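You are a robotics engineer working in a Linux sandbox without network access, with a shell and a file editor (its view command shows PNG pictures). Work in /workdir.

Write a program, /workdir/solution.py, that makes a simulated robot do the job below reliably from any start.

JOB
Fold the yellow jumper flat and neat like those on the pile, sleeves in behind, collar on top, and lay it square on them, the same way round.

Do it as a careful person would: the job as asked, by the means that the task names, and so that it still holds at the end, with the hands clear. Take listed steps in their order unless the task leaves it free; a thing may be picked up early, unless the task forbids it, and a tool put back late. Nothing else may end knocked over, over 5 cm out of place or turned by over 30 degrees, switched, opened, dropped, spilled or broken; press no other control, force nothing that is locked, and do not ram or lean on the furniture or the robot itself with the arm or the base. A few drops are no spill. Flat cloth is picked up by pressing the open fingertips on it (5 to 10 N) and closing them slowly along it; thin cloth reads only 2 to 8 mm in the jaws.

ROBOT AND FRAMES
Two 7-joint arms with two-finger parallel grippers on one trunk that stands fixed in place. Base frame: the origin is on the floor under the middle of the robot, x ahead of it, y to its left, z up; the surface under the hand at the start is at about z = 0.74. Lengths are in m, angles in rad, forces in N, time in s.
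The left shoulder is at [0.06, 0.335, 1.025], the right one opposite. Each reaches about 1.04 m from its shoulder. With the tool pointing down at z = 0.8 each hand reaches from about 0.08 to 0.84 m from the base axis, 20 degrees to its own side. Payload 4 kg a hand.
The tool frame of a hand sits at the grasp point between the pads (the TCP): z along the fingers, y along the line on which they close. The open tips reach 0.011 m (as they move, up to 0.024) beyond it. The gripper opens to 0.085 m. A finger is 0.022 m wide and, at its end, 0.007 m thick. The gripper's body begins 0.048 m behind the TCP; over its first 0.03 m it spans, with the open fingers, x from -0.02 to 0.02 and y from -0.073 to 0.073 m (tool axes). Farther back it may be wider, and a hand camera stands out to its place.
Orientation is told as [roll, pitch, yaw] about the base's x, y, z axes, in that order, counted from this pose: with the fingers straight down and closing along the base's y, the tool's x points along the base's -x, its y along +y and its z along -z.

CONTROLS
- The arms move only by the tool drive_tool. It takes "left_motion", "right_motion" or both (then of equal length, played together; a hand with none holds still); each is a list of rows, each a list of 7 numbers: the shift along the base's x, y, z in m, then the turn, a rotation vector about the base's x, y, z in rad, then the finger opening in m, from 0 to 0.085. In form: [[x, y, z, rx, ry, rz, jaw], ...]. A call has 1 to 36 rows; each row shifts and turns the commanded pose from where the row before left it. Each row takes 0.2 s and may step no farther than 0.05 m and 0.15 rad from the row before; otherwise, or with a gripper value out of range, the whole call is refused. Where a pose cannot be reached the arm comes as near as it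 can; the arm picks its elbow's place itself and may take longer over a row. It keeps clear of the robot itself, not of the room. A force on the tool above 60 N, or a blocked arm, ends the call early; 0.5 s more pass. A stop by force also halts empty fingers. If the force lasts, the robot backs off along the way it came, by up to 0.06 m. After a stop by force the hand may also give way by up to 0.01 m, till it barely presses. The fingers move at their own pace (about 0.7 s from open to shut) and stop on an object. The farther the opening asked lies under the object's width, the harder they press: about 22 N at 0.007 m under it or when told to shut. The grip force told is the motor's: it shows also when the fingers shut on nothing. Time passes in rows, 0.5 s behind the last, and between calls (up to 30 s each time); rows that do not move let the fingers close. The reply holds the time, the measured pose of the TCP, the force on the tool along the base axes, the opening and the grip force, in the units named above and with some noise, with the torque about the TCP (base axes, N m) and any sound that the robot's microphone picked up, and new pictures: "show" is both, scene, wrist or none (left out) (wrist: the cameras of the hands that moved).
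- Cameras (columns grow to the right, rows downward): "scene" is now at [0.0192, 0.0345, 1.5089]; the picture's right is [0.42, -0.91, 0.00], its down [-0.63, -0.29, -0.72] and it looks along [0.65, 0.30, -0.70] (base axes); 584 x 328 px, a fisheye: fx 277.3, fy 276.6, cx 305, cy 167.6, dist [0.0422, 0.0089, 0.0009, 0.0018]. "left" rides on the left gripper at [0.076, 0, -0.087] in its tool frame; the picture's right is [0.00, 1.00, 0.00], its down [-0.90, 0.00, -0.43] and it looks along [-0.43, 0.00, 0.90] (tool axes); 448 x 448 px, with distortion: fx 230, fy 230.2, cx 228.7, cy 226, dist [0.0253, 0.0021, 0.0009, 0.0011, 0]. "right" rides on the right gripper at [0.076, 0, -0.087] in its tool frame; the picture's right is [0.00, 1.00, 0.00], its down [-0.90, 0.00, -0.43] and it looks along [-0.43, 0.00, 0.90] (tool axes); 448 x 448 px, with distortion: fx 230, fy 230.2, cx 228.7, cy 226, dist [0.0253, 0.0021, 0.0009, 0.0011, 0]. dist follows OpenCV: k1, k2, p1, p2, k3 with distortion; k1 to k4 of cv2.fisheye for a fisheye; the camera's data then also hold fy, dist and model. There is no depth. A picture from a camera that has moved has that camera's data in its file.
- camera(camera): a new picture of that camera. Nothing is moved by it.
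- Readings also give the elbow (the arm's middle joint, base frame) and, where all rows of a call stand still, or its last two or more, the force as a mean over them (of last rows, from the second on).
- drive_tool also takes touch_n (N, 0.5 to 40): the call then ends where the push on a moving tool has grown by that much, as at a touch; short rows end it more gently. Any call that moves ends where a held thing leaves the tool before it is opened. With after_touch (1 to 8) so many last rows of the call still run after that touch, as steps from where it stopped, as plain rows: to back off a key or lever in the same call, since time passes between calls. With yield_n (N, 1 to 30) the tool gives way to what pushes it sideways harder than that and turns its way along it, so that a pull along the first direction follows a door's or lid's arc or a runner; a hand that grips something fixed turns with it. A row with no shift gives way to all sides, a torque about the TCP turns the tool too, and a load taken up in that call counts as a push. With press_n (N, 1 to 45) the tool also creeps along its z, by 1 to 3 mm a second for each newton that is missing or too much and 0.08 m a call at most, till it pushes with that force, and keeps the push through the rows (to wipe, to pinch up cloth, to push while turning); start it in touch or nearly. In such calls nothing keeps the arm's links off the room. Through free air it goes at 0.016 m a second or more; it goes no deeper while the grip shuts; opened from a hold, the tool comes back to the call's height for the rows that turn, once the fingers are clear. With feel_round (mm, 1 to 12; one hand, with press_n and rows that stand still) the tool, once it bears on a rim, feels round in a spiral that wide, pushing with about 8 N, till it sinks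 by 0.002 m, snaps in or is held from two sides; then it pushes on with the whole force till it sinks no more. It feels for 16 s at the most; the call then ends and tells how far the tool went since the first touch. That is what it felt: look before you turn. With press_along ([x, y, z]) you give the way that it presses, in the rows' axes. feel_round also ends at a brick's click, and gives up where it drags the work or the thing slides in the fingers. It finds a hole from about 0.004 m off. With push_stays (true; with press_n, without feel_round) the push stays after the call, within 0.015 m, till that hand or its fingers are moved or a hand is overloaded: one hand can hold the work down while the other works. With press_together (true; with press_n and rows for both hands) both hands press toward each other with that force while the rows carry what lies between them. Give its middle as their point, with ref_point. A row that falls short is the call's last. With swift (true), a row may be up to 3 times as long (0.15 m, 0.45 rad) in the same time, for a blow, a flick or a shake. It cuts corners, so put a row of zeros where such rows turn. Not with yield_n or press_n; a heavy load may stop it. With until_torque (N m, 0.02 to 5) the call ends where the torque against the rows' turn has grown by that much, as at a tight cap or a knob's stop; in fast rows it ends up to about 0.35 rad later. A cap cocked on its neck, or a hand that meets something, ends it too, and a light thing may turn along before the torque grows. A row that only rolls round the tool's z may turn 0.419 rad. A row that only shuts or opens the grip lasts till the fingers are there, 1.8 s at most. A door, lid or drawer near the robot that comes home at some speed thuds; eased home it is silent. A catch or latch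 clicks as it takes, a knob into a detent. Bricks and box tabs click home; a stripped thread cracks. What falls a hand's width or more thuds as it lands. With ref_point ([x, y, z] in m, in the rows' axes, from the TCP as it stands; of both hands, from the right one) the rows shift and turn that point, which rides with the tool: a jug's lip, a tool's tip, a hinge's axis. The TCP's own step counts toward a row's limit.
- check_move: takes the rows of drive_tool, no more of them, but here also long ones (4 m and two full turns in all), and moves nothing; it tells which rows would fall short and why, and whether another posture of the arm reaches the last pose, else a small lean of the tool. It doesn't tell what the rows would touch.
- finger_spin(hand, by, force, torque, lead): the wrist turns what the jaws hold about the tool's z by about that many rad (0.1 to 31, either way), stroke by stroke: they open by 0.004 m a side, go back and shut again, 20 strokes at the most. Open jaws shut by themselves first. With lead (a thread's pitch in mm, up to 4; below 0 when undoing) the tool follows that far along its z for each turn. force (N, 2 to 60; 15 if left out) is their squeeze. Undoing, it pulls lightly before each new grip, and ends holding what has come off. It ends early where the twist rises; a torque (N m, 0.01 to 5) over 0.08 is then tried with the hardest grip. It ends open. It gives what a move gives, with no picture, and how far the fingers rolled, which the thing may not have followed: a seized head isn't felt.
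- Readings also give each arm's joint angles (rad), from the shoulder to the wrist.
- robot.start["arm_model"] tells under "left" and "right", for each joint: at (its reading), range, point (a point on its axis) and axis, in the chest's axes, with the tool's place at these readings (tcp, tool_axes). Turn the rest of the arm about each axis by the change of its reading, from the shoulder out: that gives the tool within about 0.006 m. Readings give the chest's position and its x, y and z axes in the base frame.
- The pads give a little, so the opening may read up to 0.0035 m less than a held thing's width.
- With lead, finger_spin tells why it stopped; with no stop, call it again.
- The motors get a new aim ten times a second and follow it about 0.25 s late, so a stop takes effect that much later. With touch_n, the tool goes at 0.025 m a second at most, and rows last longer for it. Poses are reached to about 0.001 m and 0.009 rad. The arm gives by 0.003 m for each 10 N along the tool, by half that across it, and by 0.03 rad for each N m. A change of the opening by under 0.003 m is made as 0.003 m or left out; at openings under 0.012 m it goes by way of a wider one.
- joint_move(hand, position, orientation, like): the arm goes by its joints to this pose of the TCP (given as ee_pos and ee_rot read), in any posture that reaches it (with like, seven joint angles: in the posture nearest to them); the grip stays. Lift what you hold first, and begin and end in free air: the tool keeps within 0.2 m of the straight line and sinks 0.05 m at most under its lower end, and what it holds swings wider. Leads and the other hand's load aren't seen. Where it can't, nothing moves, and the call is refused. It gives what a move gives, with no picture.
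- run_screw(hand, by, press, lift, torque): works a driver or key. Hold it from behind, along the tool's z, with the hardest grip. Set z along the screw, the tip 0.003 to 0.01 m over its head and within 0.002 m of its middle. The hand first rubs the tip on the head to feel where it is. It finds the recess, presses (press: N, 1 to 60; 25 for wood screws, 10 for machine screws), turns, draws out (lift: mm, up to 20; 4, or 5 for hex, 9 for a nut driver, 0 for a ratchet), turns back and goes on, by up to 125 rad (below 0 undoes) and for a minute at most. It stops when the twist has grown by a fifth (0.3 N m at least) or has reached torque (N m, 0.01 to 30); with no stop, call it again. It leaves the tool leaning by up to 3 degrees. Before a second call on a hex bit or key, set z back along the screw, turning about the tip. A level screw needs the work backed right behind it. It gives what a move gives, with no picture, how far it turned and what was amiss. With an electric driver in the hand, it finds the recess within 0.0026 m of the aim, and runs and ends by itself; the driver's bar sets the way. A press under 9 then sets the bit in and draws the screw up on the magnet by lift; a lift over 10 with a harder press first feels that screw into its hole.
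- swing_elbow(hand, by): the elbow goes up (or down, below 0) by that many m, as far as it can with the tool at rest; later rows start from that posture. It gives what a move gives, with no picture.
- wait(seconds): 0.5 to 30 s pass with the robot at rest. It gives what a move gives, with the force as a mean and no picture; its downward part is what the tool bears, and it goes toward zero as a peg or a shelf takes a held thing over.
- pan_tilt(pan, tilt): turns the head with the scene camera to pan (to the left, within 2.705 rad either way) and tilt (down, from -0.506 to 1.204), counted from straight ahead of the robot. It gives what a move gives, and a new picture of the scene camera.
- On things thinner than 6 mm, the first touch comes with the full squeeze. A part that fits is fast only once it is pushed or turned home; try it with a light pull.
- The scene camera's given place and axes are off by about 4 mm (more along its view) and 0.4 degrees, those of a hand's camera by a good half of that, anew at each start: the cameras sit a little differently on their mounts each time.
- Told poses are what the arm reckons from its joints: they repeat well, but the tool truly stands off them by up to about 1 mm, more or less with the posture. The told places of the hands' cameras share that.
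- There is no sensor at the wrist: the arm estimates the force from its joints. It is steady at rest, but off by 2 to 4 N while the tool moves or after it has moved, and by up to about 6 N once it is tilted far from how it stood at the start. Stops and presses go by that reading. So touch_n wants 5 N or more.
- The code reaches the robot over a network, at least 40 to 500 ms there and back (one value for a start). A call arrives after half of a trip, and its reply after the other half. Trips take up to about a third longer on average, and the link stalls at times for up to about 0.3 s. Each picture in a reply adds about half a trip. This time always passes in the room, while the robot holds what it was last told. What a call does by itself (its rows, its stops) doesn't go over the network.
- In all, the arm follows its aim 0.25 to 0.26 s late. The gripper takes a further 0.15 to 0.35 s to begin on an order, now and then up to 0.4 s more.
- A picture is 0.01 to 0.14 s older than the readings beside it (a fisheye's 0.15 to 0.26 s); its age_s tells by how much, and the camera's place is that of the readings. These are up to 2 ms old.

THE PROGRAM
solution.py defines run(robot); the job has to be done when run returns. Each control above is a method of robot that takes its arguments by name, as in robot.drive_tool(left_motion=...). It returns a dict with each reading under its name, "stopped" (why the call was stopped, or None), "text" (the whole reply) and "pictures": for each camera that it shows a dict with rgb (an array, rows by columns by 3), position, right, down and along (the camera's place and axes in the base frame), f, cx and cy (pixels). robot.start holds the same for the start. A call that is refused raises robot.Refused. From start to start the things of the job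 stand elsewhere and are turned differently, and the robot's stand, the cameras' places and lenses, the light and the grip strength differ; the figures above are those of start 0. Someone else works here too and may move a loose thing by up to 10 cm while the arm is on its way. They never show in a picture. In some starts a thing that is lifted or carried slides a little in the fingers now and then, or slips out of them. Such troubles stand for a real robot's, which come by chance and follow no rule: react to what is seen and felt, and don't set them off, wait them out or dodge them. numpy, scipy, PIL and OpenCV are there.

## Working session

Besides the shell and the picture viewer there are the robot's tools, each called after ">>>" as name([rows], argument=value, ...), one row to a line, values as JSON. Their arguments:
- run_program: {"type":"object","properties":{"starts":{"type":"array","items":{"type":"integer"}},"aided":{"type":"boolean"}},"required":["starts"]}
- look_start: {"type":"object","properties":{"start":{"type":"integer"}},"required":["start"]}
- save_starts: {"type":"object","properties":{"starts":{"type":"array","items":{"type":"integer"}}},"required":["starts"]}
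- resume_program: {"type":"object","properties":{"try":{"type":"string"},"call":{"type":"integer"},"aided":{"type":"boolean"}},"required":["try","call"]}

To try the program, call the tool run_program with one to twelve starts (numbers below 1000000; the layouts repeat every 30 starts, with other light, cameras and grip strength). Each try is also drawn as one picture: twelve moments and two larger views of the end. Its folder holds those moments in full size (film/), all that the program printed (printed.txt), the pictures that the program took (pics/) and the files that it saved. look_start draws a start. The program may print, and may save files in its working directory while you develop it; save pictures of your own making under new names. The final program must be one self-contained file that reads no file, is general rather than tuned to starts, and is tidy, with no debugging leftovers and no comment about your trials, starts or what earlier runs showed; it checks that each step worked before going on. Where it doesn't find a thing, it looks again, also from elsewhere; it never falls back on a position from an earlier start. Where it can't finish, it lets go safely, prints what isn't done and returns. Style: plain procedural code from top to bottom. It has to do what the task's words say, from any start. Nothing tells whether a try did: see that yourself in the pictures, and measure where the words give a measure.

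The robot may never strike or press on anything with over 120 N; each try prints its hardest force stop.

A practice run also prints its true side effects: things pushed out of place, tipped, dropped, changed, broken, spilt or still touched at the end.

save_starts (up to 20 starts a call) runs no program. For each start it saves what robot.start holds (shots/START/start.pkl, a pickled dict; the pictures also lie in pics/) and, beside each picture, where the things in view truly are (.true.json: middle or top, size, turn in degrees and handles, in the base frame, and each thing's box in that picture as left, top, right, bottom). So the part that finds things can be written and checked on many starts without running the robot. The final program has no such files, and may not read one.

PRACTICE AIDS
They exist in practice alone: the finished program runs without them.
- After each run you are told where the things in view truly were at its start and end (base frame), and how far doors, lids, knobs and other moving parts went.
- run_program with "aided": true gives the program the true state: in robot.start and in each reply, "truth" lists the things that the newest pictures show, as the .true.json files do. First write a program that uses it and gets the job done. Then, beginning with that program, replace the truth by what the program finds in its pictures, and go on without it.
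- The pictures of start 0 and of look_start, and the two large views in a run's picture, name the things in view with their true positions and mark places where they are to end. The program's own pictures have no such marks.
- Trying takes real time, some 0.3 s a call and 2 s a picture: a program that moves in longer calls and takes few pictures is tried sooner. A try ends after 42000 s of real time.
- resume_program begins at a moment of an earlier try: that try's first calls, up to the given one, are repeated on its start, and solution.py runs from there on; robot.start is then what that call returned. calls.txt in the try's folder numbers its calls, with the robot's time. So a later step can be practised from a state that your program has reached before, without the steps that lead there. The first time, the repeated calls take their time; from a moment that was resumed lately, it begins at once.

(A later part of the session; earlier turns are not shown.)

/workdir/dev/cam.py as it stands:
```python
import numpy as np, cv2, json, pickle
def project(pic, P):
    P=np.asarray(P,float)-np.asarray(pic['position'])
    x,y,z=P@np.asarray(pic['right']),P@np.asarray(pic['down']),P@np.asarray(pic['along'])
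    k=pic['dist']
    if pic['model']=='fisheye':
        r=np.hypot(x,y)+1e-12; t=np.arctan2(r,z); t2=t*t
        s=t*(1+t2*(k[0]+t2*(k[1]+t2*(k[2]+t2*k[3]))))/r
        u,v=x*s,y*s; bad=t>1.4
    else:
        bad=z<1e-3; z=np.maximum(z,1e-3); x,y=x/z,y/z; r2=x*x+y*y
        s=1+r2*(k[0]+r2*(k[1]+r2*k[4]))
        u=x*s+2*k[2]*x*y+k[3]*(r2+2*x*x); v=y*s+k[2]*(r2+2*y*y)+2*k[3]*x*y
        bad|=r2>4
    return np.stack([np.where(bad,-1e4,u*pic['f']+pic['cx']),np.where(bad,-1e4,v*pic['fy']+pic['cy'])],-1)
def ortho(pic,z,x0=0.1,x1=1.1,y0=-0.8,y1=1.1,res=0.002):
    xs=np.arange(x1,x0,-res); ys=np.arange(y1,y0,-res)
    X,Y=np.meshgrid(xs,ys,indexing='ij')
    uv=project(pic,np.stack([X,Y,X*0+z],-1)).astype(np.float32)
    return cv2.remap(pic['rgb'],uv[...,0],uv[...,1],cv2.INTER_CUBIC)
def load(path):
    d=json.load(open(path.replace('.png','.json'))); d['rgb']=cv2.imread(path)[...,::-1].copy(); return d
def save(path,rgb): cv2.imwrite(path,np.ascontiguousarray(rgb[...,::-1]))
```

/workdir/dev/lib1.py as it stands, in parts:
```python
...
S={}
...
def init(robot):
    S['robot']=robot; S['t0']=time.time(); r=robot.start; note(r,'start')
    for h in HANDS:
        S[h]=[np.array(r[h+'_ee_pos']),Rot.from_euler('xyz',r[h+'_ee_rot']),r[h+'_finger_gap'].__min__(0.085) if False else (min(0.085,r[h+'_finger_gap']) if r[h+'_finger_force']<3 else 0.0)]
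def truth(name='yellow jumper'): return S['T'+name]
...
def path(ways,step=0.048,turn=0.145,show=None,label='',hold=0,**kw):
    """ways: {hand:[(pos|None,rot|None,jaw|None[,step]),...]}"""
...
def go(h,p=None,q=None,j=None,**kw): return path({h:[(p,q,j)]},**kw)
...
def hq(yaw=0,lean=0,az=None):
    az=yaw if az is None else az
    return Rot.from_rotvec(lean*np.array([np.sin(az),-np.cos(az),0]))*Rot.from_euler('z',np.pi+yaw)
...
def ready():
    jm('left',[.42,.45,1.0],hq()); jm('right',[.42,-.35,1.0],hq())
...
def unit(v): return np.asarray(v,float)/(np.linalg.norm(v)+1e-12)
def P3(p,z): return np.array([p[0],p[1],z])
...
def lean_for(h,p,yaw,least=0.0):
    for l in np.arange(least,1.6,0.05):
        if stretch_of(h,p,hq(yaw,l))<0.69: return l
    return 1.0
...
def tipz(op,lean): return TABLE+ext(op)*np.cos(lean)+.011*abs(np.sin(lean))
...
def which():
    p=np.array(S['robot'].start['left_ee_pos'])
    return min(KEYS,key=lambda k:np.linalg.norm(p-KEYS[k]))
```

>>> run_program(starts=[1,2,6,7,10,12,16,18,19,21,22,28], aided=true)

```text
start 1: the program ran to its end; ended at 108 s after 25 calls; force stops 0; side effects: none; picture: runs/006_start1/film.png
truly, at the start (base frame, m): yellow jumper middle [0.569, 0.179, 0.764], its own corners (two of the hem, then the upper outer ends) [[0.61, 0.268, 0.745], [0.63, 0.071, 0.743], [0.581, 0.131, 0.748], [0.516, 0.19, 0.743]], the middle of its top edge [0.639, 0.183, 0.741], 20% lying open; folded yellow jumper middle [0.511, -0.242, 0.778], turned -87.0 degrees; folded yellow jumper middle [0.516, -0.234, 0.753], turned -90.0 degrees
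truly, at the end (base frame, m): yellow jumper middle [0.511, 0.281, 0.752], its own corners (two of the hem, then the upper outer ends) [[0.699, 0.271, 0.744], [0.4, 0.057, 0.742], [0.471, 0.265, 0.752], [0.676, 0.293, 0.764]], the middle of its top edge [0.576, 0.274, 0.742], 40% lying open; folded yellow jumper middle [0.511, -0.242, 0.778], turned -87.0 degrees; folded yellow jumper middle [0.516, -0.234, 0.753], turned -90.0 degrees
1 ('b', 'hem', 0) real 1212.7877223491669

start 2: the program ran to its end; ended at 82 s after 20 calls; force stops 0; side effects: none; picture: runs/006_start2/film.png
truly, at the start (base frame, m): yellow jumper middle [0.645, -0.057, 0.764], its own corners (two of the hem, then the upper outer ends) [[0.645, 0.041, 0.745], [0.745, -0.13, 0.743], [0.676, -0.096, 0.749], [0.592, -0.07, 0.743]], the middle of its top edge [0.707, -0.024, 0.741], 20% lying open; folded yellow jumper middle [0.63, -0.343, 0.778], turned -99.0 degrees; folded yellow jumper middle [0.637, -0.337, 0.753], turned -102.0 degrees
truly, at the end (base frame, m): yellow jumper middle [0.613, -0.023, 0.751], its own corners (two of the hem, then the upper outer ends) [[0.465, 0.157, 0.752], [0.863, -0.119, 0.745], [0.735, -0.016, 0.764], [0.46, -0.07, 0.754]], the middle of its top edge [0.592, 0.013, 0.78], 45% lying open; folded yellow jumper middle [0.63, -0.343, 0.778], turned -99.0 degrees; folded yellow jumper middle [0.637, -0.337, 0.753], turned -102.0 degrees
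2 ('a', 'hem', 0) real 1076.1535956859589

start 6: the program crashed; ended at 68 s after 17 calls; force stops 0; side effects: none; picture: runs/006_start6/film.png
truly, at the start (base frame, m): yellow jumper middle [0.471, 0.032, 0.764], its own corners (two of the hem, then the upper outer ends) [[0.469, 0.13, 0.745], [0.572, -0.039, 0.743], [0.502, -0.006, 0.749], [0.418, 0.018, 0.743]], the middle of its top edge [0.532, 0.066, 0.741], 20% lying open; folded yellow jumper middle [0.471, -0.343, 0.778], turned -113.0 degrees; folded yellow jumper middle [0.474, -0.339, 0.753], turned -116.0 degrees
truly, at the end (base frame, m): yellow jumper middle [0.385, 0.43, 0.756], its own corners (two of the hem, then the upper outer ends) [[0.283, 0.385, 0.772], [0.575, 0.413, 0.747], [0.379, 0.362, 0.756], [0.351, 0.506, 0.762]], the middle of its top edge [0.35, 0.368, 0.77], 30% lying open; folded yellow jumper middle [0.471, -0.343, 0.778], turned -113.0 degrees; folded yellow jumper middle [0.474, -0.339, 0.753], turned -116.0 degrees
Traceback (most recent call last):
  File "solution.py", line 154, in run
    d=unit([1,g*.7]); p=pts[np.argmax(pts@d)]; p=p-.016*unit([1,g])
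                            ~~~~~~~~~^^^^^^^
ValueError: attempt to get argmax of an empty sequence

start 7: the program ran to its end; ended at 82 s after 21 calls; force stops 1, the hardest at 77 N; side effects: none; picture: runs/006_start7/film.png
truly, at the start (base frame, m): yellow jumper middle [0.631, -0.039, 0.764], its own corners (two of the hem, then the upper outer ends) [[0.663, 0.053, 0.745], [0.701, -0.141, 0.743], [0.647, -0.086, 0.748], [0.577, -0.034, 0.743]], the middle of its top edge [0.7, -0.028, 0.741], 20% lying open; folded yellow jumper middle [0.595, -0.391, 0.778], turned -77.0 degrees; folded yellow jumper middle [0.596, -0.37, 0.753], turned -80.0 degrees
truly, at the end (base frame, m): yellow jumper middle [0.524, 0.304, 0.758], its own corners (two of the hem, then the upper outer ends) [[0.415, 0.264, 0.774], [0.631, 0.292, 0.744], [0.493, 0.273, 0.774], [0.486, 0.377, 0.757]], the middle of its top edge [0.445, 0.336, 0.765], 26% lying open; folded yellow jumper middle [0.595, -0.391, 0.778], turned -77.0 degrees; folded yellow jumper middle [0.596, -0.37, 0.753], turned -80.0 degrees
7 ('a', 'hem', 1) real 689.852644443512

start 10: the program ran to its end; ended at 96 s after 25 calls; force stops 0; side effects: none; picture: runs/006_start10/film.png
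truly, at the start (base frame, m): yellow jumper middle [0.598, 0.134, 0.764], its own corners (two of the hem, then the upper outer ends) [[0.647, 0.219, 0.745], [0.649, 0.021, 0.743], [0.605, 0.085, 0.748], [0.546, 0.149, 0.743]], the middle of its top edge [0.668, 0.132, 0.741], 20% lying open; folded yellow jumper middle [0.593, -0.241, 0.778], turned -63.0 degrees; folded yellow jumper middle [0.593, -0.223, 0.753], turned -66.0 degrees
truly, at the end (base frame, m): yellow jumper middle [0.495, 0.184, 0.748], its own corners (two of the hem, then the upper outer ends) [[0.663, 0.348, 0.743], [0.607, 0.058, 0.747], [0.48, 0.038, 0.743], [0.439, 0.328, 0.771]], the middle of its top edge [0.514, 0.201, 0.746], 49% lying open; folded yellow jumper middle [0.593, -0.241, 0.778], turned -63.0 degrees; folded yellow jumper middle [0.593, -0.223, 0.753], turned -66.0 degrees
10 ('b', 'sh', 0) real 1212.4558498859406

start 12: the program ran to its end; ended at 91 s after 20 calls; force stops 0; side effects: none; picture: runs/006_start12/film.png
truly, at the start (base frame, m): yellow jumper middle [0.492, -0.015, 0.764], its own corners (two of the hem, then the upper outer ends) [[0.543, 0.069, 0.745], [0.538, -0.129, 0.743], [0.497, -0.063, 0.749], [0.44, 0.003, 0.743]], the middle of its top edge [0.561, -0.019, 0.741], 20% lying open; folded yellow jumper middle [0.465, -0.298, 0.778], turned -84.0 degrees; folded yellow jumper middle [0.467, -0.286, 0.753], turned -86.0 degrees
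truly, at the end (base frame, m): yellow jumper middle [0.46, 0.136, 0.748], its own corners (two of the hem, then the upper outer ends) [[0.631, 0.288, 0.745], [0.575, 0.01, 0.748], [0.405, -0.022, 0.776], [0.395, 0.264, 0.764]], the middle of its top edge [0.449, 0.121, 0.761], 54% lying open; folded yellow jumper middle [0.465, -0.298, 0.778], turned -84.0 degrees; folded yellow jumper middle [0.467, -0.286, 0.753], turned -86.0 degrees
12 ('a', 'sh', 0) real 1093.4817447662354

start 16: the program ran to its end; ended at 112 s after 26 calls; force stops 0; side effects: none; picture: runs/006_start16/film.png
truly, at the start (base frame, m): yellow jumper middle [0.529, -0.02, 0.764], its own corners (two of the hem, then the upper outer ends) [[0.529, 0.078, 0.745], [0.629, -0.093, 0.743], [0.56, -0.059, 0.749], [0.476, -0.033, 0.743]], the middle of its top edge [0.591, 0.013, 0.741], 20% lying open; folded yellow jumper middle [0.505, -0.405, 0.778], turned -86.0 degrees; folded yellow jumper middle [0.509, -0.397, 0.753], turned -89.0 degrees
truly, at the end (base frame, m): yellow jumper middle [0.591, -0.291, 0.76], its own corners (two of the hem, then the upper outer ends) [[0.518, -0.079, 0.746], [0.335, -0.248, 0.766], [0.563, -0.306, 0.804], [0.728, -0.268, 0.741]], the middle of its top edge [0.664, -0.395, 0.766], 39% lying open; folded yellow jumper middle [0.501, -0.407, 0.778], turned -86.0 degrees; folded yellow jumper middle [0.505, -0.396, 0.753], turned -89.0 degrees
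16 ('b', 'sh', 1) real 1002.2862417697906

start 18: the program ran to its end; ended at 71 s after 20 calls; force stops 0; side effects: none; picture: runs/006_start18/film.png
truly, at the start (base frame, m): yellow jumper middle [0.533, -0.012, 0.764], its own corners (two of the hem, then the upper outer ends) [[0.536, 0.086, 0.745], [0.629, -0.089, 0.743], [0.561, -0.052, 0.749], [0.479, -0.022, 0.743]], the middle of its top edge [0.596, 0.019, 0.741], 20% lying open; folded yellow jumper middle [0.476, -0.271, 0.778], turned -87.0 degrees; folded yellow jumper middle [0.48, -0.263, 0.753], turned -90.0 degrees
truly, at the end (base frame, m): yellow jumper middle [0.549, -0.099, 0.756], its own corners (two of the hem, then the upper outer ends) [[0.752, -0.006, 0.746], [0.339, -0.094, 0.752], [0.429, -0.135, 0.741], [0.695, -0.099, 0.748]], the middle of its top edge [0.577, -0.192, 0.783], 35% lying open; folded yellow jumper middle [0.476, -0.271, 0.778], turned -87.0 degrees; folded yellow jumper middle [0.48, -0.263, 0.753], turned -90.0 degrees
18 ('a', 'hem', 2) real 701.1585071086884

start 19: the program crashed; ended at 68 s after 17 calls; force stops 0; side effects: none; picture: runs/006_start19/film.png
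truly, at the start (base frame, m): yellow jumper middle [0.503, -0.039, 0.764], its own corners (two of the hem, then the upper outer ends) [[0.53, 0.055, 0.745], [0.579, -0.136, 0.743], [0.522, -0.084, 0.749], [0.449, -0.036, 0.743]], the middle of its top edge [0.572, -0.024, 0.741], 20% lying open; folded yellow jumper middle [0.496, -0.381, 0.778], turned -93.0 degrees; folded yellow jumper middle [0.505, -0.374, 0.753], turned -95.0 degrees
truly, at the end (base frame, m): yellow jumper middle [0.435, 0.377, 0.756], its own corners (two of the hem, then the upper outer ends) [[0.329, 0.348, 0.778], [0.652, 0.322, 0.747], [0.421, 0.323, 0.757], [0.439, 0.428, 0.788]], the middle of its top edge [0.388, 0.352, 0.776], 29% lying open; folded yellow jumper middle [0.496, -0.381, 0.778], turned -93.0 degrees; folded yellow jumper middle [0.505, -0.374, 0.753], turned -95.0 degrees
Traceback (most recent call last):
  File "solution.py", line 154, in run
    d=unit([1,g*.7]); p=pts[np.argmax(pts@d)]; p=p-.016*unit([1,g])
                            ~~~~~~~~~^^^^^^^
ValueError: attempt to get argmax of an empty sequence

start 21: the program ran to its end; ended at 103 s after 25 calls; force stops 0; side effects: none; picture: runs/006_start21/film.png
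truly, at the start (base frame, m): yellow jumper middle [0.48, 0.013, 0.764], its own corners (two of the hem, then the upper outer ends) [[0.52, 0.103, 0.745], [0.542, -0.094, 0.743], [0.492, -0.035, 0.749], [0.427, 0.023, 0.743]], the middle of its top edge [0.55, 0.018, 0.741], 20% lying open; folded yellow jumper middle [0.439, -0.401, 0.778], turned -93.0 degrees; folded yellow jumper middle [0.448, -0.393, 0.753], turned -95.0 degrees
truly, at the end (base frame, m): yellow jumper middle [0.515, 0.009, 0.747], its own corners (two of the hem, then the upper outer ends) [[0.701, 0.108, 0.748], [0.7, -0.08, 0.746], [0.549, -0.078, 0.741], [0.567, 0.152, 0.741]], the middle of its top edge [0.628, 0.009, 0.742], 71% lying open; folded yellow jumper middle [0.439, -0.401, 0.778], turned -93.0 degrees; folded yellow jumper middle [0.448, -0.393, 0.753], turned -95.0 degrees
21 ('c', 'hem', 0) real 1179.3730654716492

start 22: the program ran to its end; ended at 102 s after 26 calls; force stops 0; side effects: none; picture: runs/006_start22/film.png
truly, at the start (base frame, m): yellow jumper middle [0.408, -0.068, 0.764], its own corners (two of the hem, then the upper outer ends) [[0.433, 0.027, 0.745], [0.486, -0.164, 0.743], [0.427, -0.113, 0.749], [0.353, -0.066, 0.743]], the middle of its top edge [0.476, -0.052, 0.741], 20% lying open; folded yellow jumper middle [0.385, -0.313, 0.778], turned -82.0 degrees; folded yellow jumper middle [0.387, -0.299, 0.753], turned -85.0 degrees
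truly, at the end (base frame, m): yellow jumper middle [0.364, 0.13, 0.749], its own corners (two of the hem, then the upper outer ends) [[0.512, 0.267, 0.742], [0.502, 0.007, 0.745], [0.284, -0.038, 0.765], [0.278, 0.253, 0.775]], the middle of its top edge [0.336, 0.108, 0.757], 51% lying open; folded yellow jumper middle [0.385, -0.313, 0.778], turned -82.0 degrees; folded yellow jumper middle [0.387, -0.299, 0.753], turned -85.0 degrees
22 ('c', 'sh', 1) real 1242.9754996299744

start 28: the program ran to its end; ended at 102 s after 26 calls; force stops 0; side effects: none; picture: runs/006_start28/film.png
truly, at the start (base frame, m): yellow jumper middle [0.544, -0.041, 0.764], its own corners (two of the hem, then the upper outer ends) [[0.562, 0.055, 0.745], [0.628, -0.131, 0.743], [0.567, -0.085, 0.749], [0.489, -0.044, 0.743]], the middle of its top edge [0.611, -0.02, 0.741], 20% lying open; folded yellow jumper middle [0.464, -0.235, 0.778], turned -95.0 degrees; folded yellow jumper middle [0.472, -0.228, 0.753], turned -97.0 degrees
truly, at the end (base frame, m): yellow jumper middle [0.458, 0.197, 0.752], its own corners (two of the hem, then the upper outer ends) [[0.476, 0.364, 0.746], [0.422, 0.036, 0.742], [0.497, 0.075, 0.748], [0.418, 0.275, 0.741]], the middle of its top edge [0.53, 0.209, 0.745], 43% lying open; folded yellow jumper middle [0.464, -0.235, 0.778], turned -95.0 degrees; folded yellow jumper middle [0.472, -0.228, 0.753], turned -97.0 degrees
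28 ('c', 'hem', 1) real 1416.917224407196
```

```bash
cd /workdir; ls runs; ls runs/006_start1 | tr '\n' ' '
```

```text
002_start1
004_start1
005_start1
005_start16
005_start19
005_start21
006_start1
006_start10
006_start12
006_start16
006_start18
006_start19
006_start2
006_start21
006_start22
006_start28
006_start6
006_start7
000_start_left.json 000_start_left.png 000_start_right.json 000_start_right.png 000_start_scene.json 000_start_scene.png 003_head_scene.json 003_head_scene.png 004_pinchhover_left.json 004_pinchhover_left.png 005_pinch_left.json 005_pinch_left.png 007_lift_scene.json 007_lift_scene.png 008_trail_scene.json 008_trail_scene.png 009_pinchhover_right.json 009_pinchhover_right.png 010_pinch_right.json 010_pinch_right.png 012_spread_scene.json 012_spread_scene.png 013_lay_scene.json 013_lay_scene.png 015_park_scene.json 015_park_scene.png 016_over_left.json 016_over_left.png 017_park_scene.json 017_park_scene.png 018_pinchhover_left.json 018_pinchhover_left.png 018_pinchhover_right.json 018_pinchhover_right.png 019_pinch_left.json 019_pinch_left.png 019_pinch_right.json 019_pinch_right.png 020_lift_scene.json 020_lift_scene.png 021_hang_scene.json 021_hang_scene.png 022_lay_scene.json 022_lay_scene.png 024_park_scene.json 024_park_scene.png 025_over_left.json 025_over_left.png calls.txt film film.png log.txt pics printed.txt solution.py 
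```

```bash
cd /workdir; cat > dev/strip.py <<'E'
#!/usr/bin/env python3
# strip.py out run starts pattern [crop scale]: one row per start
import sys,glob,cv2,numpy as np,re
out,run,starts,pat=sys.argv[1:5]; sc=float(sys.argv[5]) if len(sys.argv)>5 else .6
rows=[]
for s in starts.split(','):
    ims=[]
    for f in sorted(glob.glob(f'runs/{run}_start{s}/[0-9]*.png')):
        n=f.split('/')[-1][:-4]
        if not re.search(pat,n): continue
        im=cv2.imread(f)
        if im.shape[1]==584: im=im[:,92:492]
        im=cv2.resize(im,None,fx=sc*328/im.shape[0],fy=sc*328/im.shape[0],interpolation=cv2.INTER_AREA)
        cv2.putText(im,s+' '+n,(2,11),0,.38,(0,0,255),1); ims.append(im)
    if ims: H=min(i.shape[0] for i in ims); rows.append(np.hstack([i[:H] for i in ims]))
W=max(r.shape[1] for r in rows)
cv2.imwrite(out,np.vstack([cv2.copyMakeBorder(r,0,0,0,W-r.shape[1],0) for r in rows]))
E
chmod +x dev/strip.py; dev/strip.py dev/a.png 006 1,2,10,12,21,22,28 '(spread|hang|lay|trail)_scene|over' 0.75; for s in 6 7 16 18 19; do echo == $s; grep -E 'stop=[^N]|off' runs/006_start$s/log.txt | cut -c1-330; done
```

```text
== 6
== 7
#6 lift t=32.1 real=465 stop=stopped in row 9 (right hand): the held thing left the tool; the commanded pose is now the measured one 
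   off left 0.099 ['stopped in row 9 (right hand): the held thing left the tool; the commanded pose is now the measured one']
   off right 0.09 ['stopped in row 9 (right hand): the held thing left the tool; the commanded pose is now the measured one']
#13 pinchhover t=54.9 real=647 stop=stopped in row 14 (right hand): the force on the tool passed its limit at 77 N (the readings are from after the stop) (hand on the other arm); the commanded pose is now the measured one 
   off left 0.098 ['left hand out of reach, approached as far as the arm can: row 14 (row 14: the arm would meet the other arm; short by 0.01 m and 0.017 rad)', 'stopped in row 14 (right hand): the force on the tool passed its limit at 77 N (the readings are from after the stop) (hand on the other arm); the commanded pose is now
   off right 0.143 ['left hand out of reach, approached as far as the arm can: row 14 (row 14: the arm would meet the other arm; short by 0.01 m and 0.017 rad)', 'stopped in row 14 (right hand): the force on the tool passed its limit at 77 N (the readings are from after the stop) (hand on the other arm); the commanded pose is no
#14 pinch t=56.3 real=656 stop=stopped in row 3 (left hand): the arm was blocked (hand on the other arm); the commanded pose is now the measured one 
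   off left 0.101 ['left hand out of reach, approached as far as the arm can: row 3 (row 3: the arm would meet the other arm; short by 0.023 m and 0.0 rad)', 'right hand out of reach, approached as far as the arm can: row 3 (row 3: the arm would meet the other arm; short by 0.033 m and 0.0 rad)', 'stopped in row 3 (left hand): t
   off right 0.121 ['left hand out of reach, approached as far as the arm can: row 3 (row 3: the arm would meet the other arm; short by 0.023 m and 0.0 rad)', 'right hand out of reach, approached as far as the arm can: row 3 (row 3: the arm would meet the other arm; short by 0.033 m and 0.0 rad)', 'stopped in row 3 (left hand): 
   off left 0.036 ['left hand out of reach, approached as far as the arm can: row 3 (row 3: joint 4 at its end (1 is at the shoulder); short by 0.012 m and 0.0 rad)', 'right hand out of reach, approached as far as the arm can: row 3 (row 3: joint 4 at its end (1 is at the shoulder); short by 0.04 m and 0.0 rad)']
== 16
#6 lift t=31.7 real=393 stop=stopped in row 4 (left hand): the held thing left the tool; the commanded pose is now the measured one 
   off left 0.202 ['stopped in row 4 (left hand): the held thing left the tool; the commanded pose is now the measured one']
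   off left 0.058 ['left hand out of reach, approached as far as the arm can: row 9 (row 9: joint 4 at its end (1 is at the shoulder); short by 0.058 m and 0.105 rad)']
#20 lift t=88.5 real=975 stop=stopped in row 4 (right hand): the held thing left the tool; the commanded pose is now the measured one 
   off left 0.319 ['stopped in row 4 (right hand): the held thing left the tool; the commanded pose is now the measured one']
   off right 0.232 ['stopped in row 4 (right hand): the held thing left the tool; the commanded pose is now the measured one']
== 18
#6 lift t=30.2 real=467 stop=stopped in row 8 (left hand): the held thing left the tool; the commanded pose is now the measured one 
   off left 0.211 ['stopped in row 8 (left hand): the held thing left the tool; the commanded pose is now the measured one']
   off right 0.172 ['stopped in row 8 (left hand): the held thing left the tool; the commanded pose is now the measured one']
   off left 0.242 ['left hand out of reach, approached as far as the arm can: row 12 (row 12: the arm would meet the other arm; short by 0.033 m and 0.052 rad)', 'right hand out of reach, approached as far as the arm can: row 12 (row 12: the arm would meet the other arm; short by 0.01 m and 0.017 rad)']
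   off right 0.164 ['left hand out of reach, approached as far as the arm can: row 12 (row 12: the arm would meet the other arm; short by 0.033 m and 0.052 rad)', 'right hand out of reach, approached as far as the arm can: row 12 (row 12: the arm would meet the other arm; short by 0.01 m and 0.017 rad)']
#14 pinch t=52.1 real=680 stop=stopped in row 1 (left hand): the arm was blocked (arm near the other arm); the commanded pose is now the measured one 
   off left 0.268 ['left hand out of reach, approached as far as the arm can: row 1 (row 1: the arm would meet the other arm; short by 0.034 m and 0.0 rad)', 'right hand out of reach, approached as far as the arm can: row 1 (row 1: the arm would meet the other arm; short by 0.022 m and 0.0 rad)', 'stopped in row 1 (left hand): t
   off right 0.197 ['left hand out of reach, approached as far as the arm can: row 1 (row 1: the arm would meet the other arm; short by 0.034 m and 0.0 rad)', 'right hand out of reach, approached as far as the arm can: row 1 (row 1: the arm would meet the other arm; short by 0.022 m and 0.0 rad)', 'stopped in row 1 (left hand): 
== 19
   off left 0.026 ['left hand out of reach, approached as far as the arm can: row 7 (row 7: joint 4 at its end (1 is at the shoulder); short by 0.025 m and 0.035 rad)']
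```

View /workdir/dev/a.png

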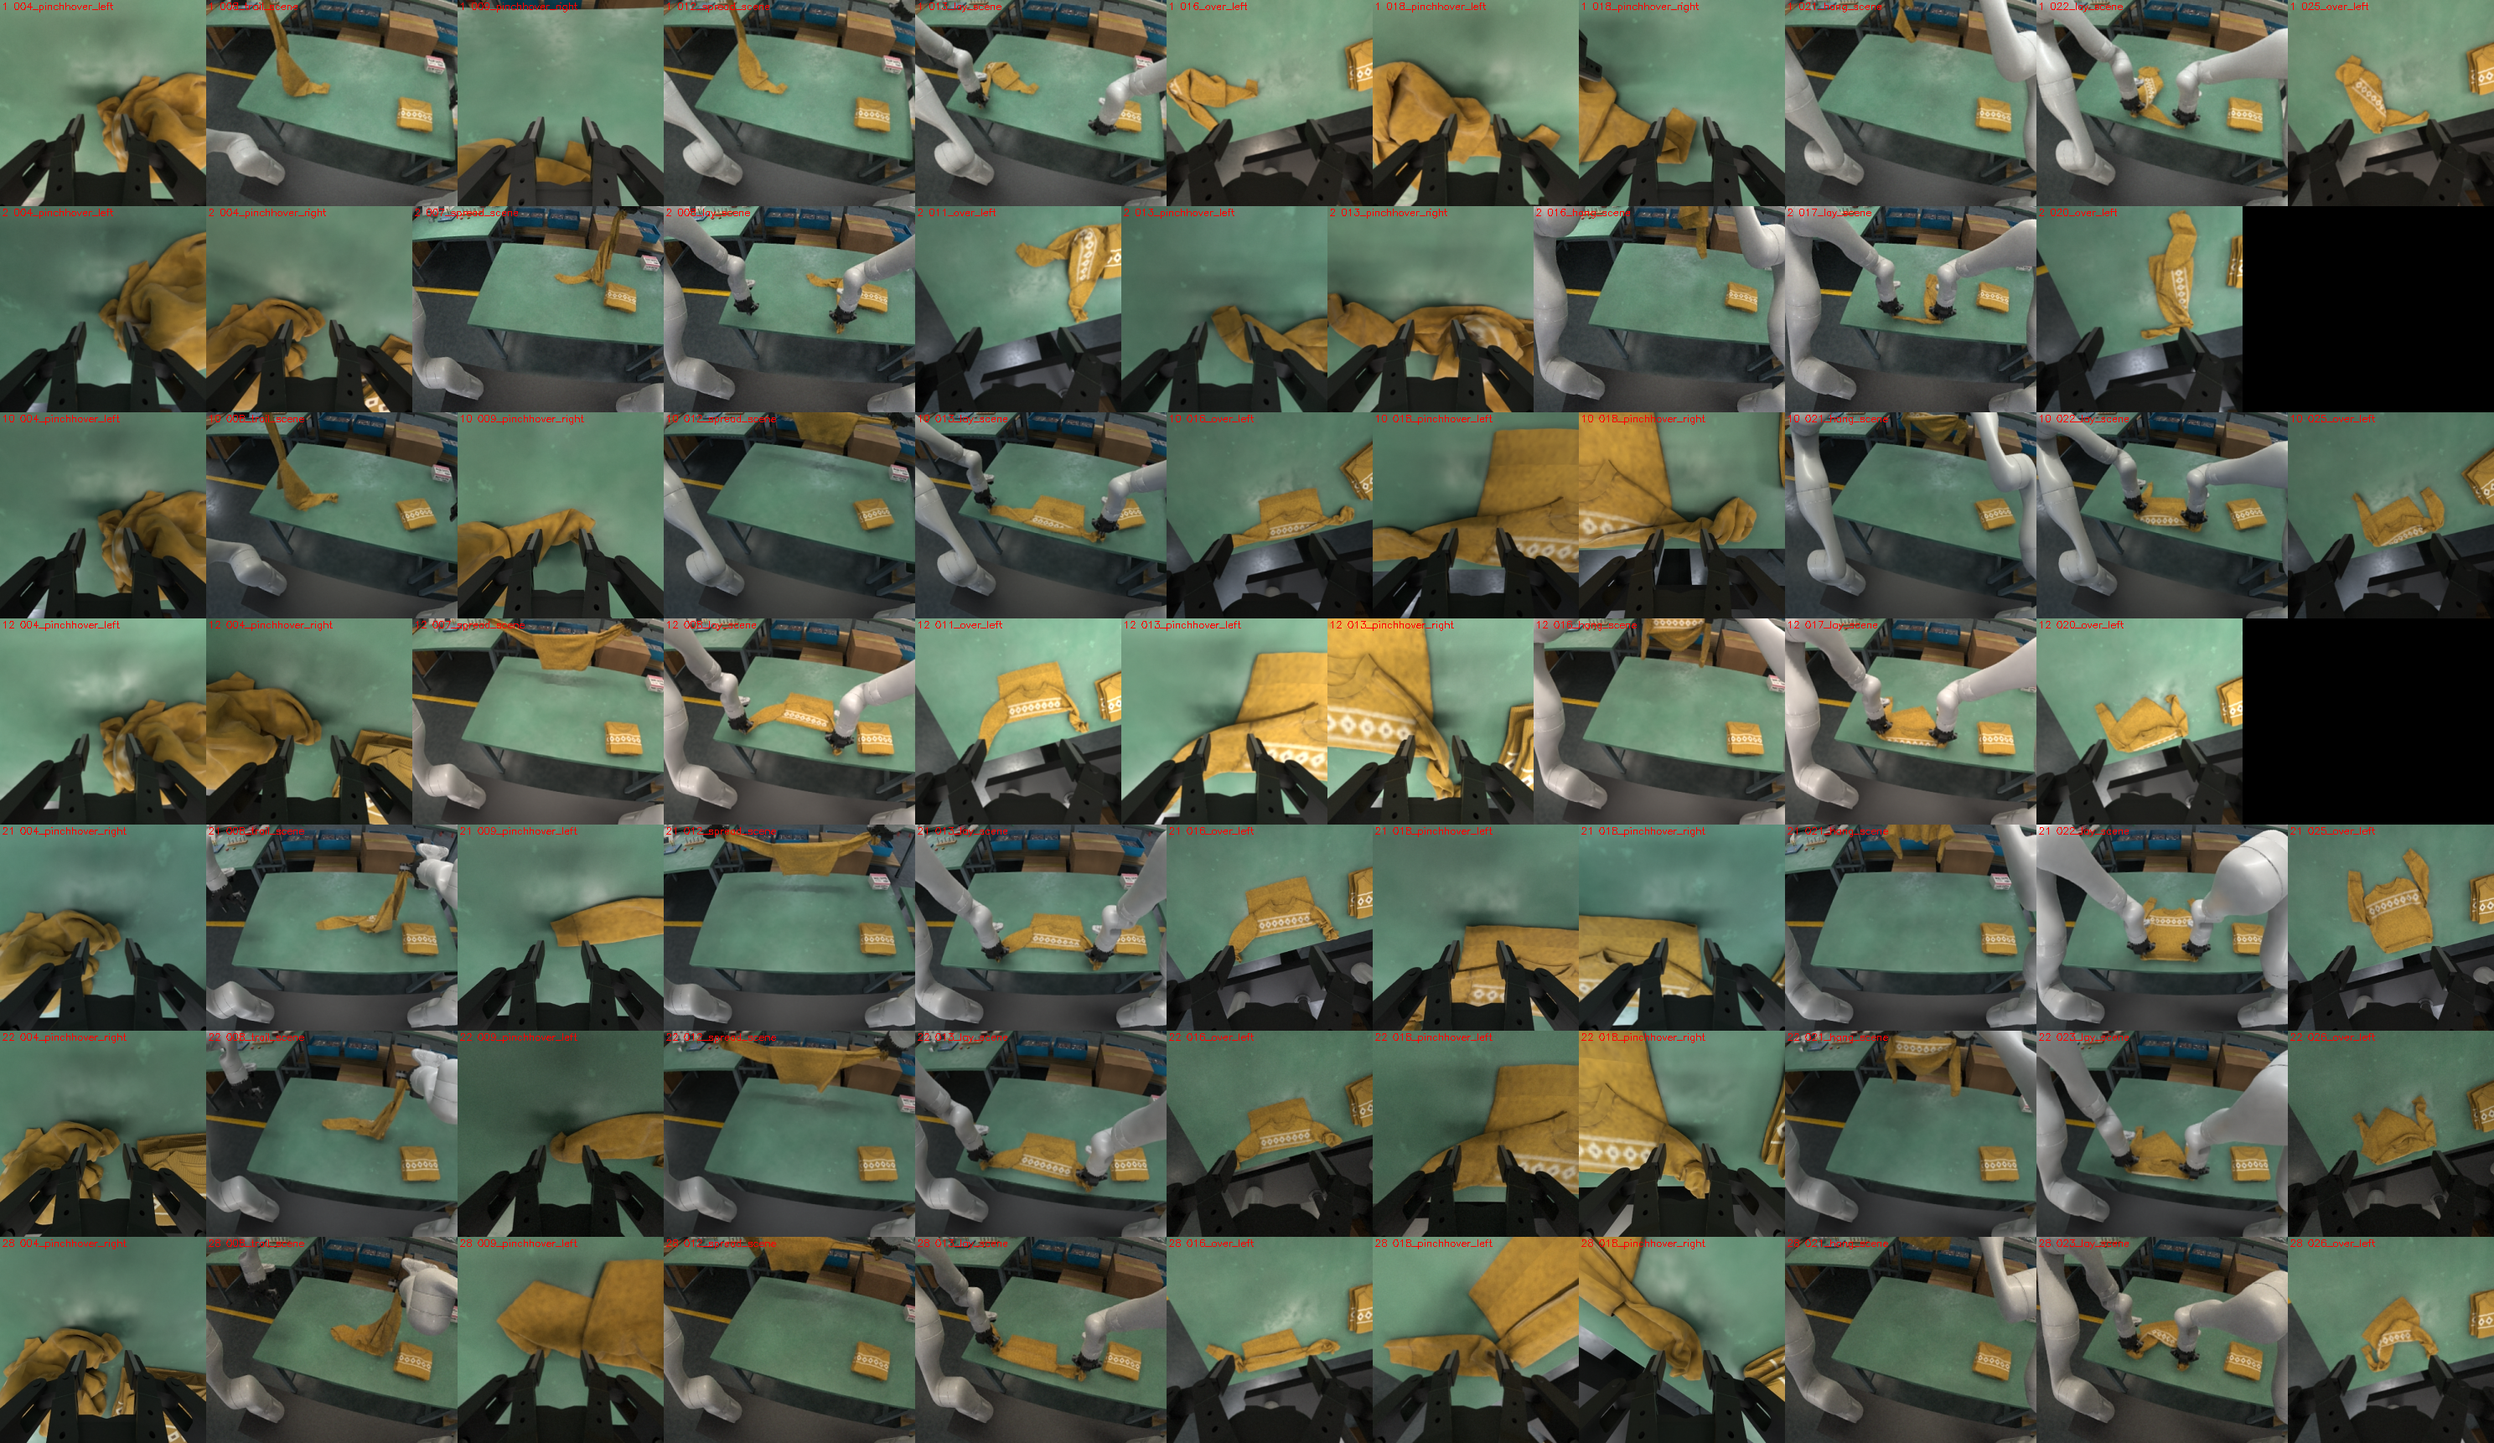

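```bash
cd /workdir; cat > dev/o.py <<'E'
import sys,glob; sys.path.insert(0,'dev')
from cam import *
def grid(im,x1,y1,res):
    for v in np.arange(-1,1.2,.05):
        r=int(round((x1-v)/res)); c=int(round((y1-v)/res))
        if 0<r<im.shape[0]: cv2.line(im,(0,r),(8,r),(255,255,255),1); cv2.putText(im,f'{v:.2f}',(10,r+4),0,.35,(255,255,255),1)
        if 0<c<im.shape[1]: cv2.line(im,(c,0),(c,8),(255,255,255),1); cv2.putText(im,f'{v:.2f}',(c-12,20),0,.35,(255,255,255),1)
    return im
ims=[]
for f in('025_over_left','016_over_left'):
    ims.append(grid(ortho(load(f'runs/006_start21/{f}.png'),0.746,0.22,0.78,-.3,.35,0.0007),.78,.35,.0007))
save('dev/a.png',np.hstack(ims))
E
python3 dev/o.py; for s in 1 2 6 7 10 12 16 18 19 21 22 28; do echo == $s; grep -A2 -E '^#[0-9]+ (pinch|lift) ' runs/006_start$s/log.txt | grep -v '^--' | sed -E 's/ j\[.*//; s/real.*//; s/\[[-0-9.]+, [-0-9.]+, /[/g' | tr -d '\n' | sed -E 's/ +/ /g; s/[lr] \[[0-9.]+\] F\[[-0-9.]+\] gap 0.0[48][0-9]* [0-9.]+//g; s/t=[0-9.]+//g' | cut -c1-420; echo; done
```

```text
== 1
#5 pinch  l [0.7691] F[9.8] gap 0.0015 43.5 #6 lift  l [1.0999] F[-3.4] gap 0.0015 43.7 #7 lift  l [1.6603] F[-4.2] gap 0.0015 43.7 #10 pinch  l [1.2999] F[-3.1] gap 0.0015 44.5 r [0.7633] F[0.9] gap 0.0 34.2#11 lift  l [1.2005] F[-1.4] gap 0.0015 43.6 r [1.198] F[-1.2] gap 0.0 34.2#19 pinch  l [0.7709] F[8.4] gap 0.0053 10.4 r [0.7678] F[2.8] gap 0.0031 43.9#20 lift  l [1.0005] F[-0.9] gap 0.0043 8.0 r [0.9993] F[0.

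== 2
#5 pinch  l [0.7699] F[8.5] gap 0.0053 8.3 r [0.7706] F[6.4] gap 0.0068 16.9#6 lift  l [1.102] F[2.9] gap 0.0 32.1 r [1.1025] F[-0.9] gap 0.0064 15.6#14 pinch  l [0.7685] F[5.4] gap 0.004 39.4 r [0.7687] F[6.9] gap 0.004 39.9#15 lift  l [1.0001] F[-1.1] gap 0.004 39.8 r [0.9989] F[-0.9] gap 0.004 39.5

== 6
#5 pinch  l [0.7695] F[12.2] gap 0.0042 22.0 #6 lift  l [1.1014] F[-2.3] gap 0.0034 22.3 #7 lift  l [1.6596] F[-4.0] gap 0.003 21.9 #10 pinch  l [1.3004] F[-2.6] gap 0.003 21.9 r [0.7655] F[2.8] gap 0.0 18.0#11 lift  l [1.2004] F[-2.6] gap 0.003 21.8 r [1.1996] F[1.2] gap 0.0 17.8

== 7
#5 pinch  l [0.77] F[7.6] gap 0.0048 2.5 r [0.7705] F[8.3] gap 0.0067 8.9#6 lift  l [1.1124] F[-1.3] gap 0.0026 24.8 r [1.1132] F[1.3] gap 0.0 20.5#14 pinch   #15 lift  l [1.0008] F[-0.3] gap 0.0 19.7 r [1.003] F[1.9] gap 0.0 20.0

== 10
#5 pinch  l [0.7691] F[9.7] gap 0.0019 40.1 #6 lift  l [1.0999] F[-1.2] gap 0.0019 41.2 #7 lift  l [1.6594] F[-1.8] gap 0.0017 40.6 #10 pinch  l [1.2995] F[-2.7] gap 0.0017 40.8 r [0.7694] F[6.2] gap 0.0065 16.7#11 lift  l [1.1994] F[-1.7] gap 0.0017 41.2 r [1.2002] F[-0.3] gap 0.0065 16.3#19 pinch  l [0.7677] F[11.3] gap 0.0067 8.1 r [0.768] F[11.2] gap 0.0065 11.3#20 lift  l [1.0001] F[-2.3] gap 0.0065 6.9 r [1.0] 

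== 12
#5 pinch  l [0.7695] F[10.6] gap 0.0036 5.6 r [0.7706] F[12.5] gap 0.0065 8.4#6 lift  l [1.2001] F[-0.4] gap 0.0032 4.3 r [1.2012] F[-1.5] gap 0.0043 21.3#14 pinch  l [0.7675] F[8.9] gap 0.0059 8.2 r [0.7675] F[5.3] gap 0.004 4.6#15 lift  l [1.0009] F[-0.6] gap 0.0032 21.5 r [1.0013] F[-0.7] gap 0.0036 3.2

== 16
#5 pinch  l [0.7705] F[16.4] gap 0.0071 5.2 #6 lift  l [0.9013] F[0.1] gap 0.0 15.9 #7 lift  l [1.6032] F[-1.9] gap 0.0 15.7 #10 pinch  l [1.3003] F[-2.1] gap 0.0 15.7 r [0.766] F[4.0] gap 0.0043 4.9#11 lift  l [1.2] F[-1.4] gap 0.0 15.6 r [1.1987] F[-2.1] gap 0.0043 4.9#19 pinch   #20 lift  l [0.8506] F[-0.9] gap 0.0 18.0 r [0.8436] F[-1.1] gap 0.0124 0.0

== 18
#5 pinch  l [0.7697] F[11.3] gap 0.0055 7.9 r [0.7701] F[8.9] gap 0.0062 27.4#6 lift  l [1.0294] F[-0.3] gap 0.0 34.7 r [1.028] F[1.0] gap 0.0059 25.9#14 pinch   #15 lift  l [1.0001] F[-0.1] gap 0.0 34.3 r [1.0002] F[1.6] gap 0.0 33.4

== 19
#5 pinch  l [0.7693] F[11.2] gap 0.0039 6.7 #6 lift  l [1.1003] F[-2.9] gap 0.0023 42.8 #7 lift  l [1.635] F[-3.9] gap 0.0023 42.8 #10 pinch  l [1.2996] F[-2.3] gap 0.0023 42.6 r [0.7662] F[2.6] gap 0.0 34.2#11 lift  l [1.2004] F[-2.9] gap 0.0023 42.8 r [1.1992] F[0.7] gap 0.0 34.7

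== 21
#5 pinch   r [0.7693] F[12.7] gap 0.0068 11.7#6 lift   r [1.1005] F[-1.5] gap 0.0065 10.5#7 lift   r [1.5192] F[-0.9] gap 0.0065 11.0#10 pinch  l [0.7657] F[6.9] gap 0.003 37.4 r [1.1508] F[0.6] gap 0.0065 9.8#11 lift  l [1.1996] F[0.5] gap 0.003 37.7 r [1.2004] F[-0.4] gap 0.0065 10.5#19 pinch  l [0.7661] F[6.4] gap 0.0057 7.3 r [0.7664] F[6.5] gap 0.0046 7.8#20 lift  l [0.9989] F[1.4] gap 0.0053 6.0 r [1.0013] F[-0

== 22
#5 pinch   r [0.7691] F[12.2] gap 0.0065 22.9#6 lift   r [1.1006] F[-1.4] gap 0.006 22.3#7 lift   r [1.519] F[-0.8] gap 0.006 22.5#10 pinch  l [0.7662] F[5.8] gap 0.0044 36.9 r [1.1507] F[1.1] gap 0.006 21.9#11 lift  l [1.2] F[-1.4] gap 0.0044 36.9 r [1.2007] F[0.1] gap 0.006 21.8#19 pinch  l [0.7671] F[10.3] gap 0.0036 36.8 r [0.7665] F[6.8] gap 0.0039 5.0#20 lift  l [1.0005] F[-1.2] gap 0.0036 37.1 r [1.0011] F[1.0

== 28
#5 pinch   r [0.7684] F[9.4] gap 0.0075 13.6#6 lift   r [1.1008] F[0.7] gap 0.0071 12.8#7 lift   r [1.3183] F[-2.1] gap 0.0071 12.9#10 pinch  l [0.768] F[11.6] gap 0.0044 23.0 r [1.1503] F[-0.2] gap 0.0071 12.8#11 lift  l [1.1996] F[0.3] gap 0.0044 22.8 r [1.2011] F[-0.8] gap 0.0071 12.8#19 pinch  l [0.7666] F[10.7] gap 0.0068 9.2 r [0.7672] F[9.2] gap 0.0065 8.9#20 lift  l [1.0004] F[0.2] gap 0.0065 8.2 r [1.001] F[
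```

View /workdir/dev/a.png

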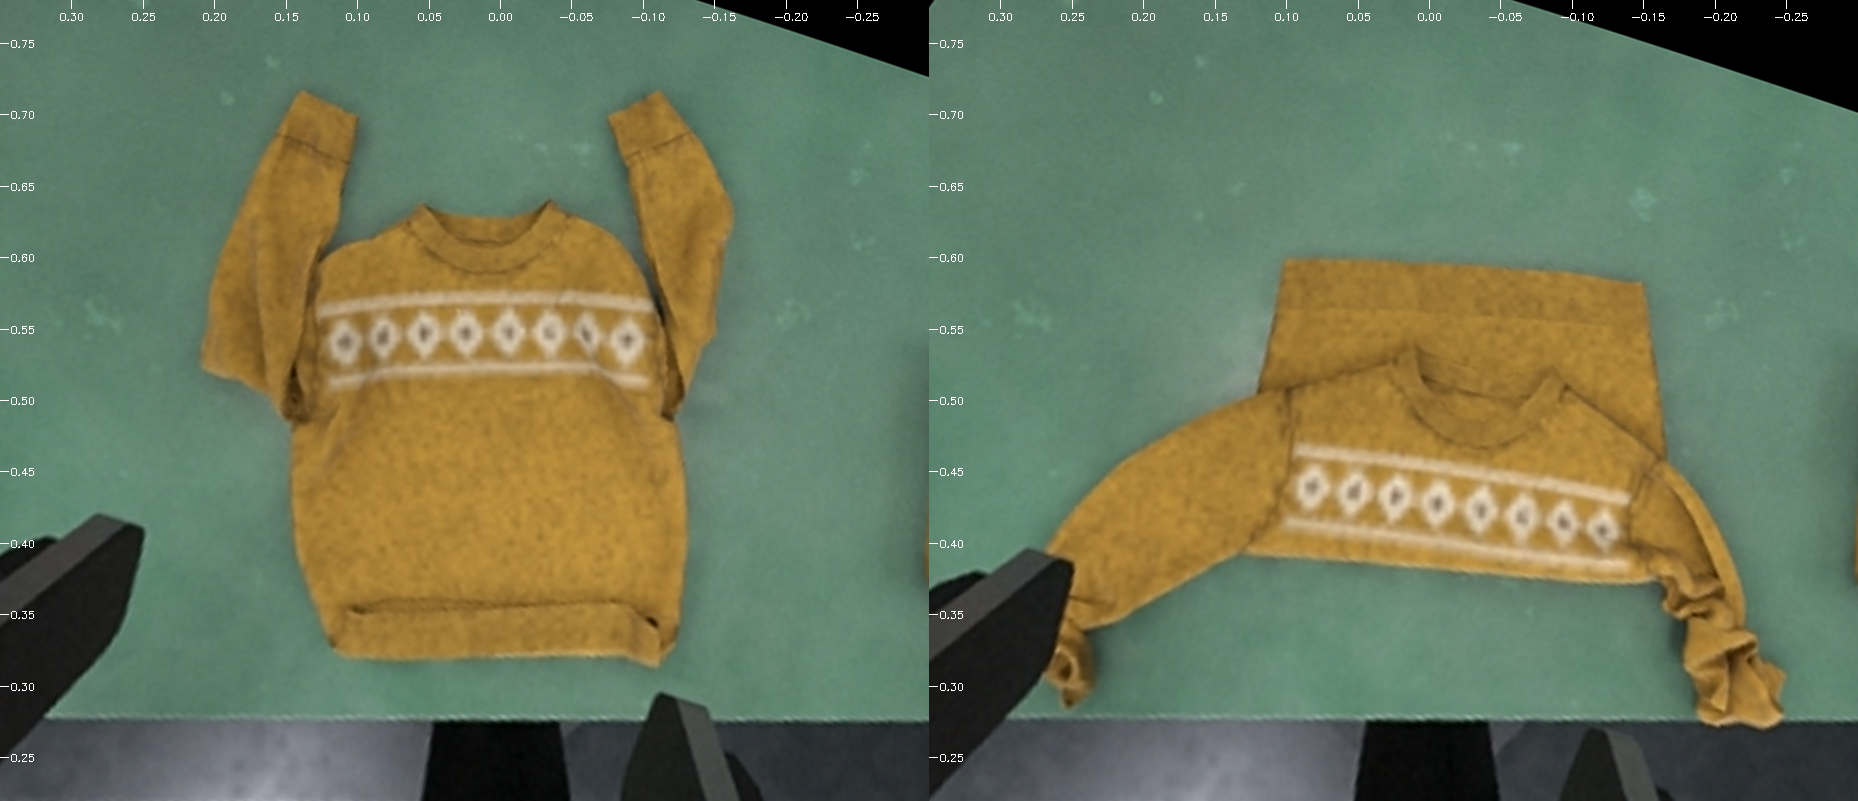

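```bash
cd /workdir; grep -E '^#' runs/006_start21/log.txt | cut -d' ' -f1-4 | tr '\n' ';'; cat dev/lib1.py > solution.py; cat >> solution.py <<'E'
def run(robot):
    init(robot); s=which(); k=[1,2,6,7,10,12,16,18,19,21,22,28].index(s)
    T=truth(); c=np.array(T['centre'][:2]); h1,h2=np.array(T['own_corners'])[:2,:2]
    ready(); v=unit(h1-h2); n=np.array([v[1],-v[0]])
    spots=[h2+.012*unit(c-h2),c-n*.09-v*.015,h1+.012*unit(c-h1),c-n*.06+v*.05]
    out=[]
    for i,p in enumerate(spots):
        var='ABCDEF'[(k+i*(1+k//6))%6]; h='right' if p[1]<-.02 else 'left'; op=.045
        l=lean_for(h,P3(p,.82),0); z=tipz(op,l); P=lambda d:P3(p,z+d)
        path({h:[(P(.1),hq(0,l),op),(P(.03),None,op)]},label='hover'); t=S['r']['time_s']
        rd=lambda:f"{S['r'][h+'_finger_gap']*1000:.1f}/{S['r'][h+'_finger_force']:.0f}/F{S['r'][h+'_force'][2]:.0f}/t{S['r']['time_s']-t:.1f}"
        dn=[(P(0),None,op)]
        if var=='A': path({h:dn+[(None,None,0)]},label=var)
        if var=='B': path({h:dn+[(None,None,j) for j in(.036,.028,.02,.013)]+[(P(.008),None,.013),(None,None,0)]},label=var)
        if var=='C': path({h:dn+[(None,None,.015),(P(.012),None,.015),(None,None,0)]},label=var)
        if var=='D': path({h:dn+[(None,None,0),(None,None,.013),(P(.006),None,.013),(None,None,0)]},label=var)
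        if var=='E':
            path({h:[(P(.003),None,op)]},label=var); path({h:[(None,None,j) for j in(.045,.036,.027,.018,.009,0,0)]},press_n=6,label=var)
        if var=='F': path({h:[(P(.003),None,op),(P(.004),None,.03),(P(.005),None,.015),(P(.006),None,0),(P(.0065),None,0),(P(.007),None,0)]},label=var)
        a=rd(); path({h:[(P(.045),None,0)]},label='up',show='wrist'); b=rd()
        if i%2: path({h:[(None,None,.003),(None,None,0)]},label='resq')
        else: path({h:[(P(.046),None,.004),(P(.045),None,0)]},hold=2,label='resq')
        d=rd(); path({h:[(P(.005),None,0),(None,None,op),(P(.12),None,op)]},label='rel')
        out.append(f'{var}{i} {a} > {b} > {d}')
        go(h,[.42,.45 if h=='left' else -.35,1.0],hq())
    open('res.txt','w').write('\n'.join(out)+'\n')
E
python3 -c "import solution"
```

```text
#0 start t=0.0 real=0;#1 jm t=7.6 real=6;#2 jm t=16.0 real=13;#3 head t=17.6 real=16;#4 pinchhover t=20.6 real=19;#5 pinch t=28.8 real=246;#6 lift t=31.7 real=331;#7 lift t=33.7 real=379;#8 trail t=37.2 real=450;#9 pinchhover t=40.3 real=517;#10 pinch t=45.2 real=626;#11 lift t=48.5 real=699;#12 spread t=50.0 real=726;#13 lay t=54.1 real=813;#14 release t=57.0 real=857;#15 park t=59.2 real=859;#16 over t=62.7 real=863;#17 park t=66.6 real=867;#18 pinchhover t=71.1 real=871;#19 pinch t=80.5 real=986;#20 lift t=83.0 real=1030;#21 hang t=86.4 real=1078;#22 lay t=91.3 real=1138;#23 release t=95.2 real=1173;#24 park t=98.5 real=1176;#25 over t=102.4 real=1179;
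```

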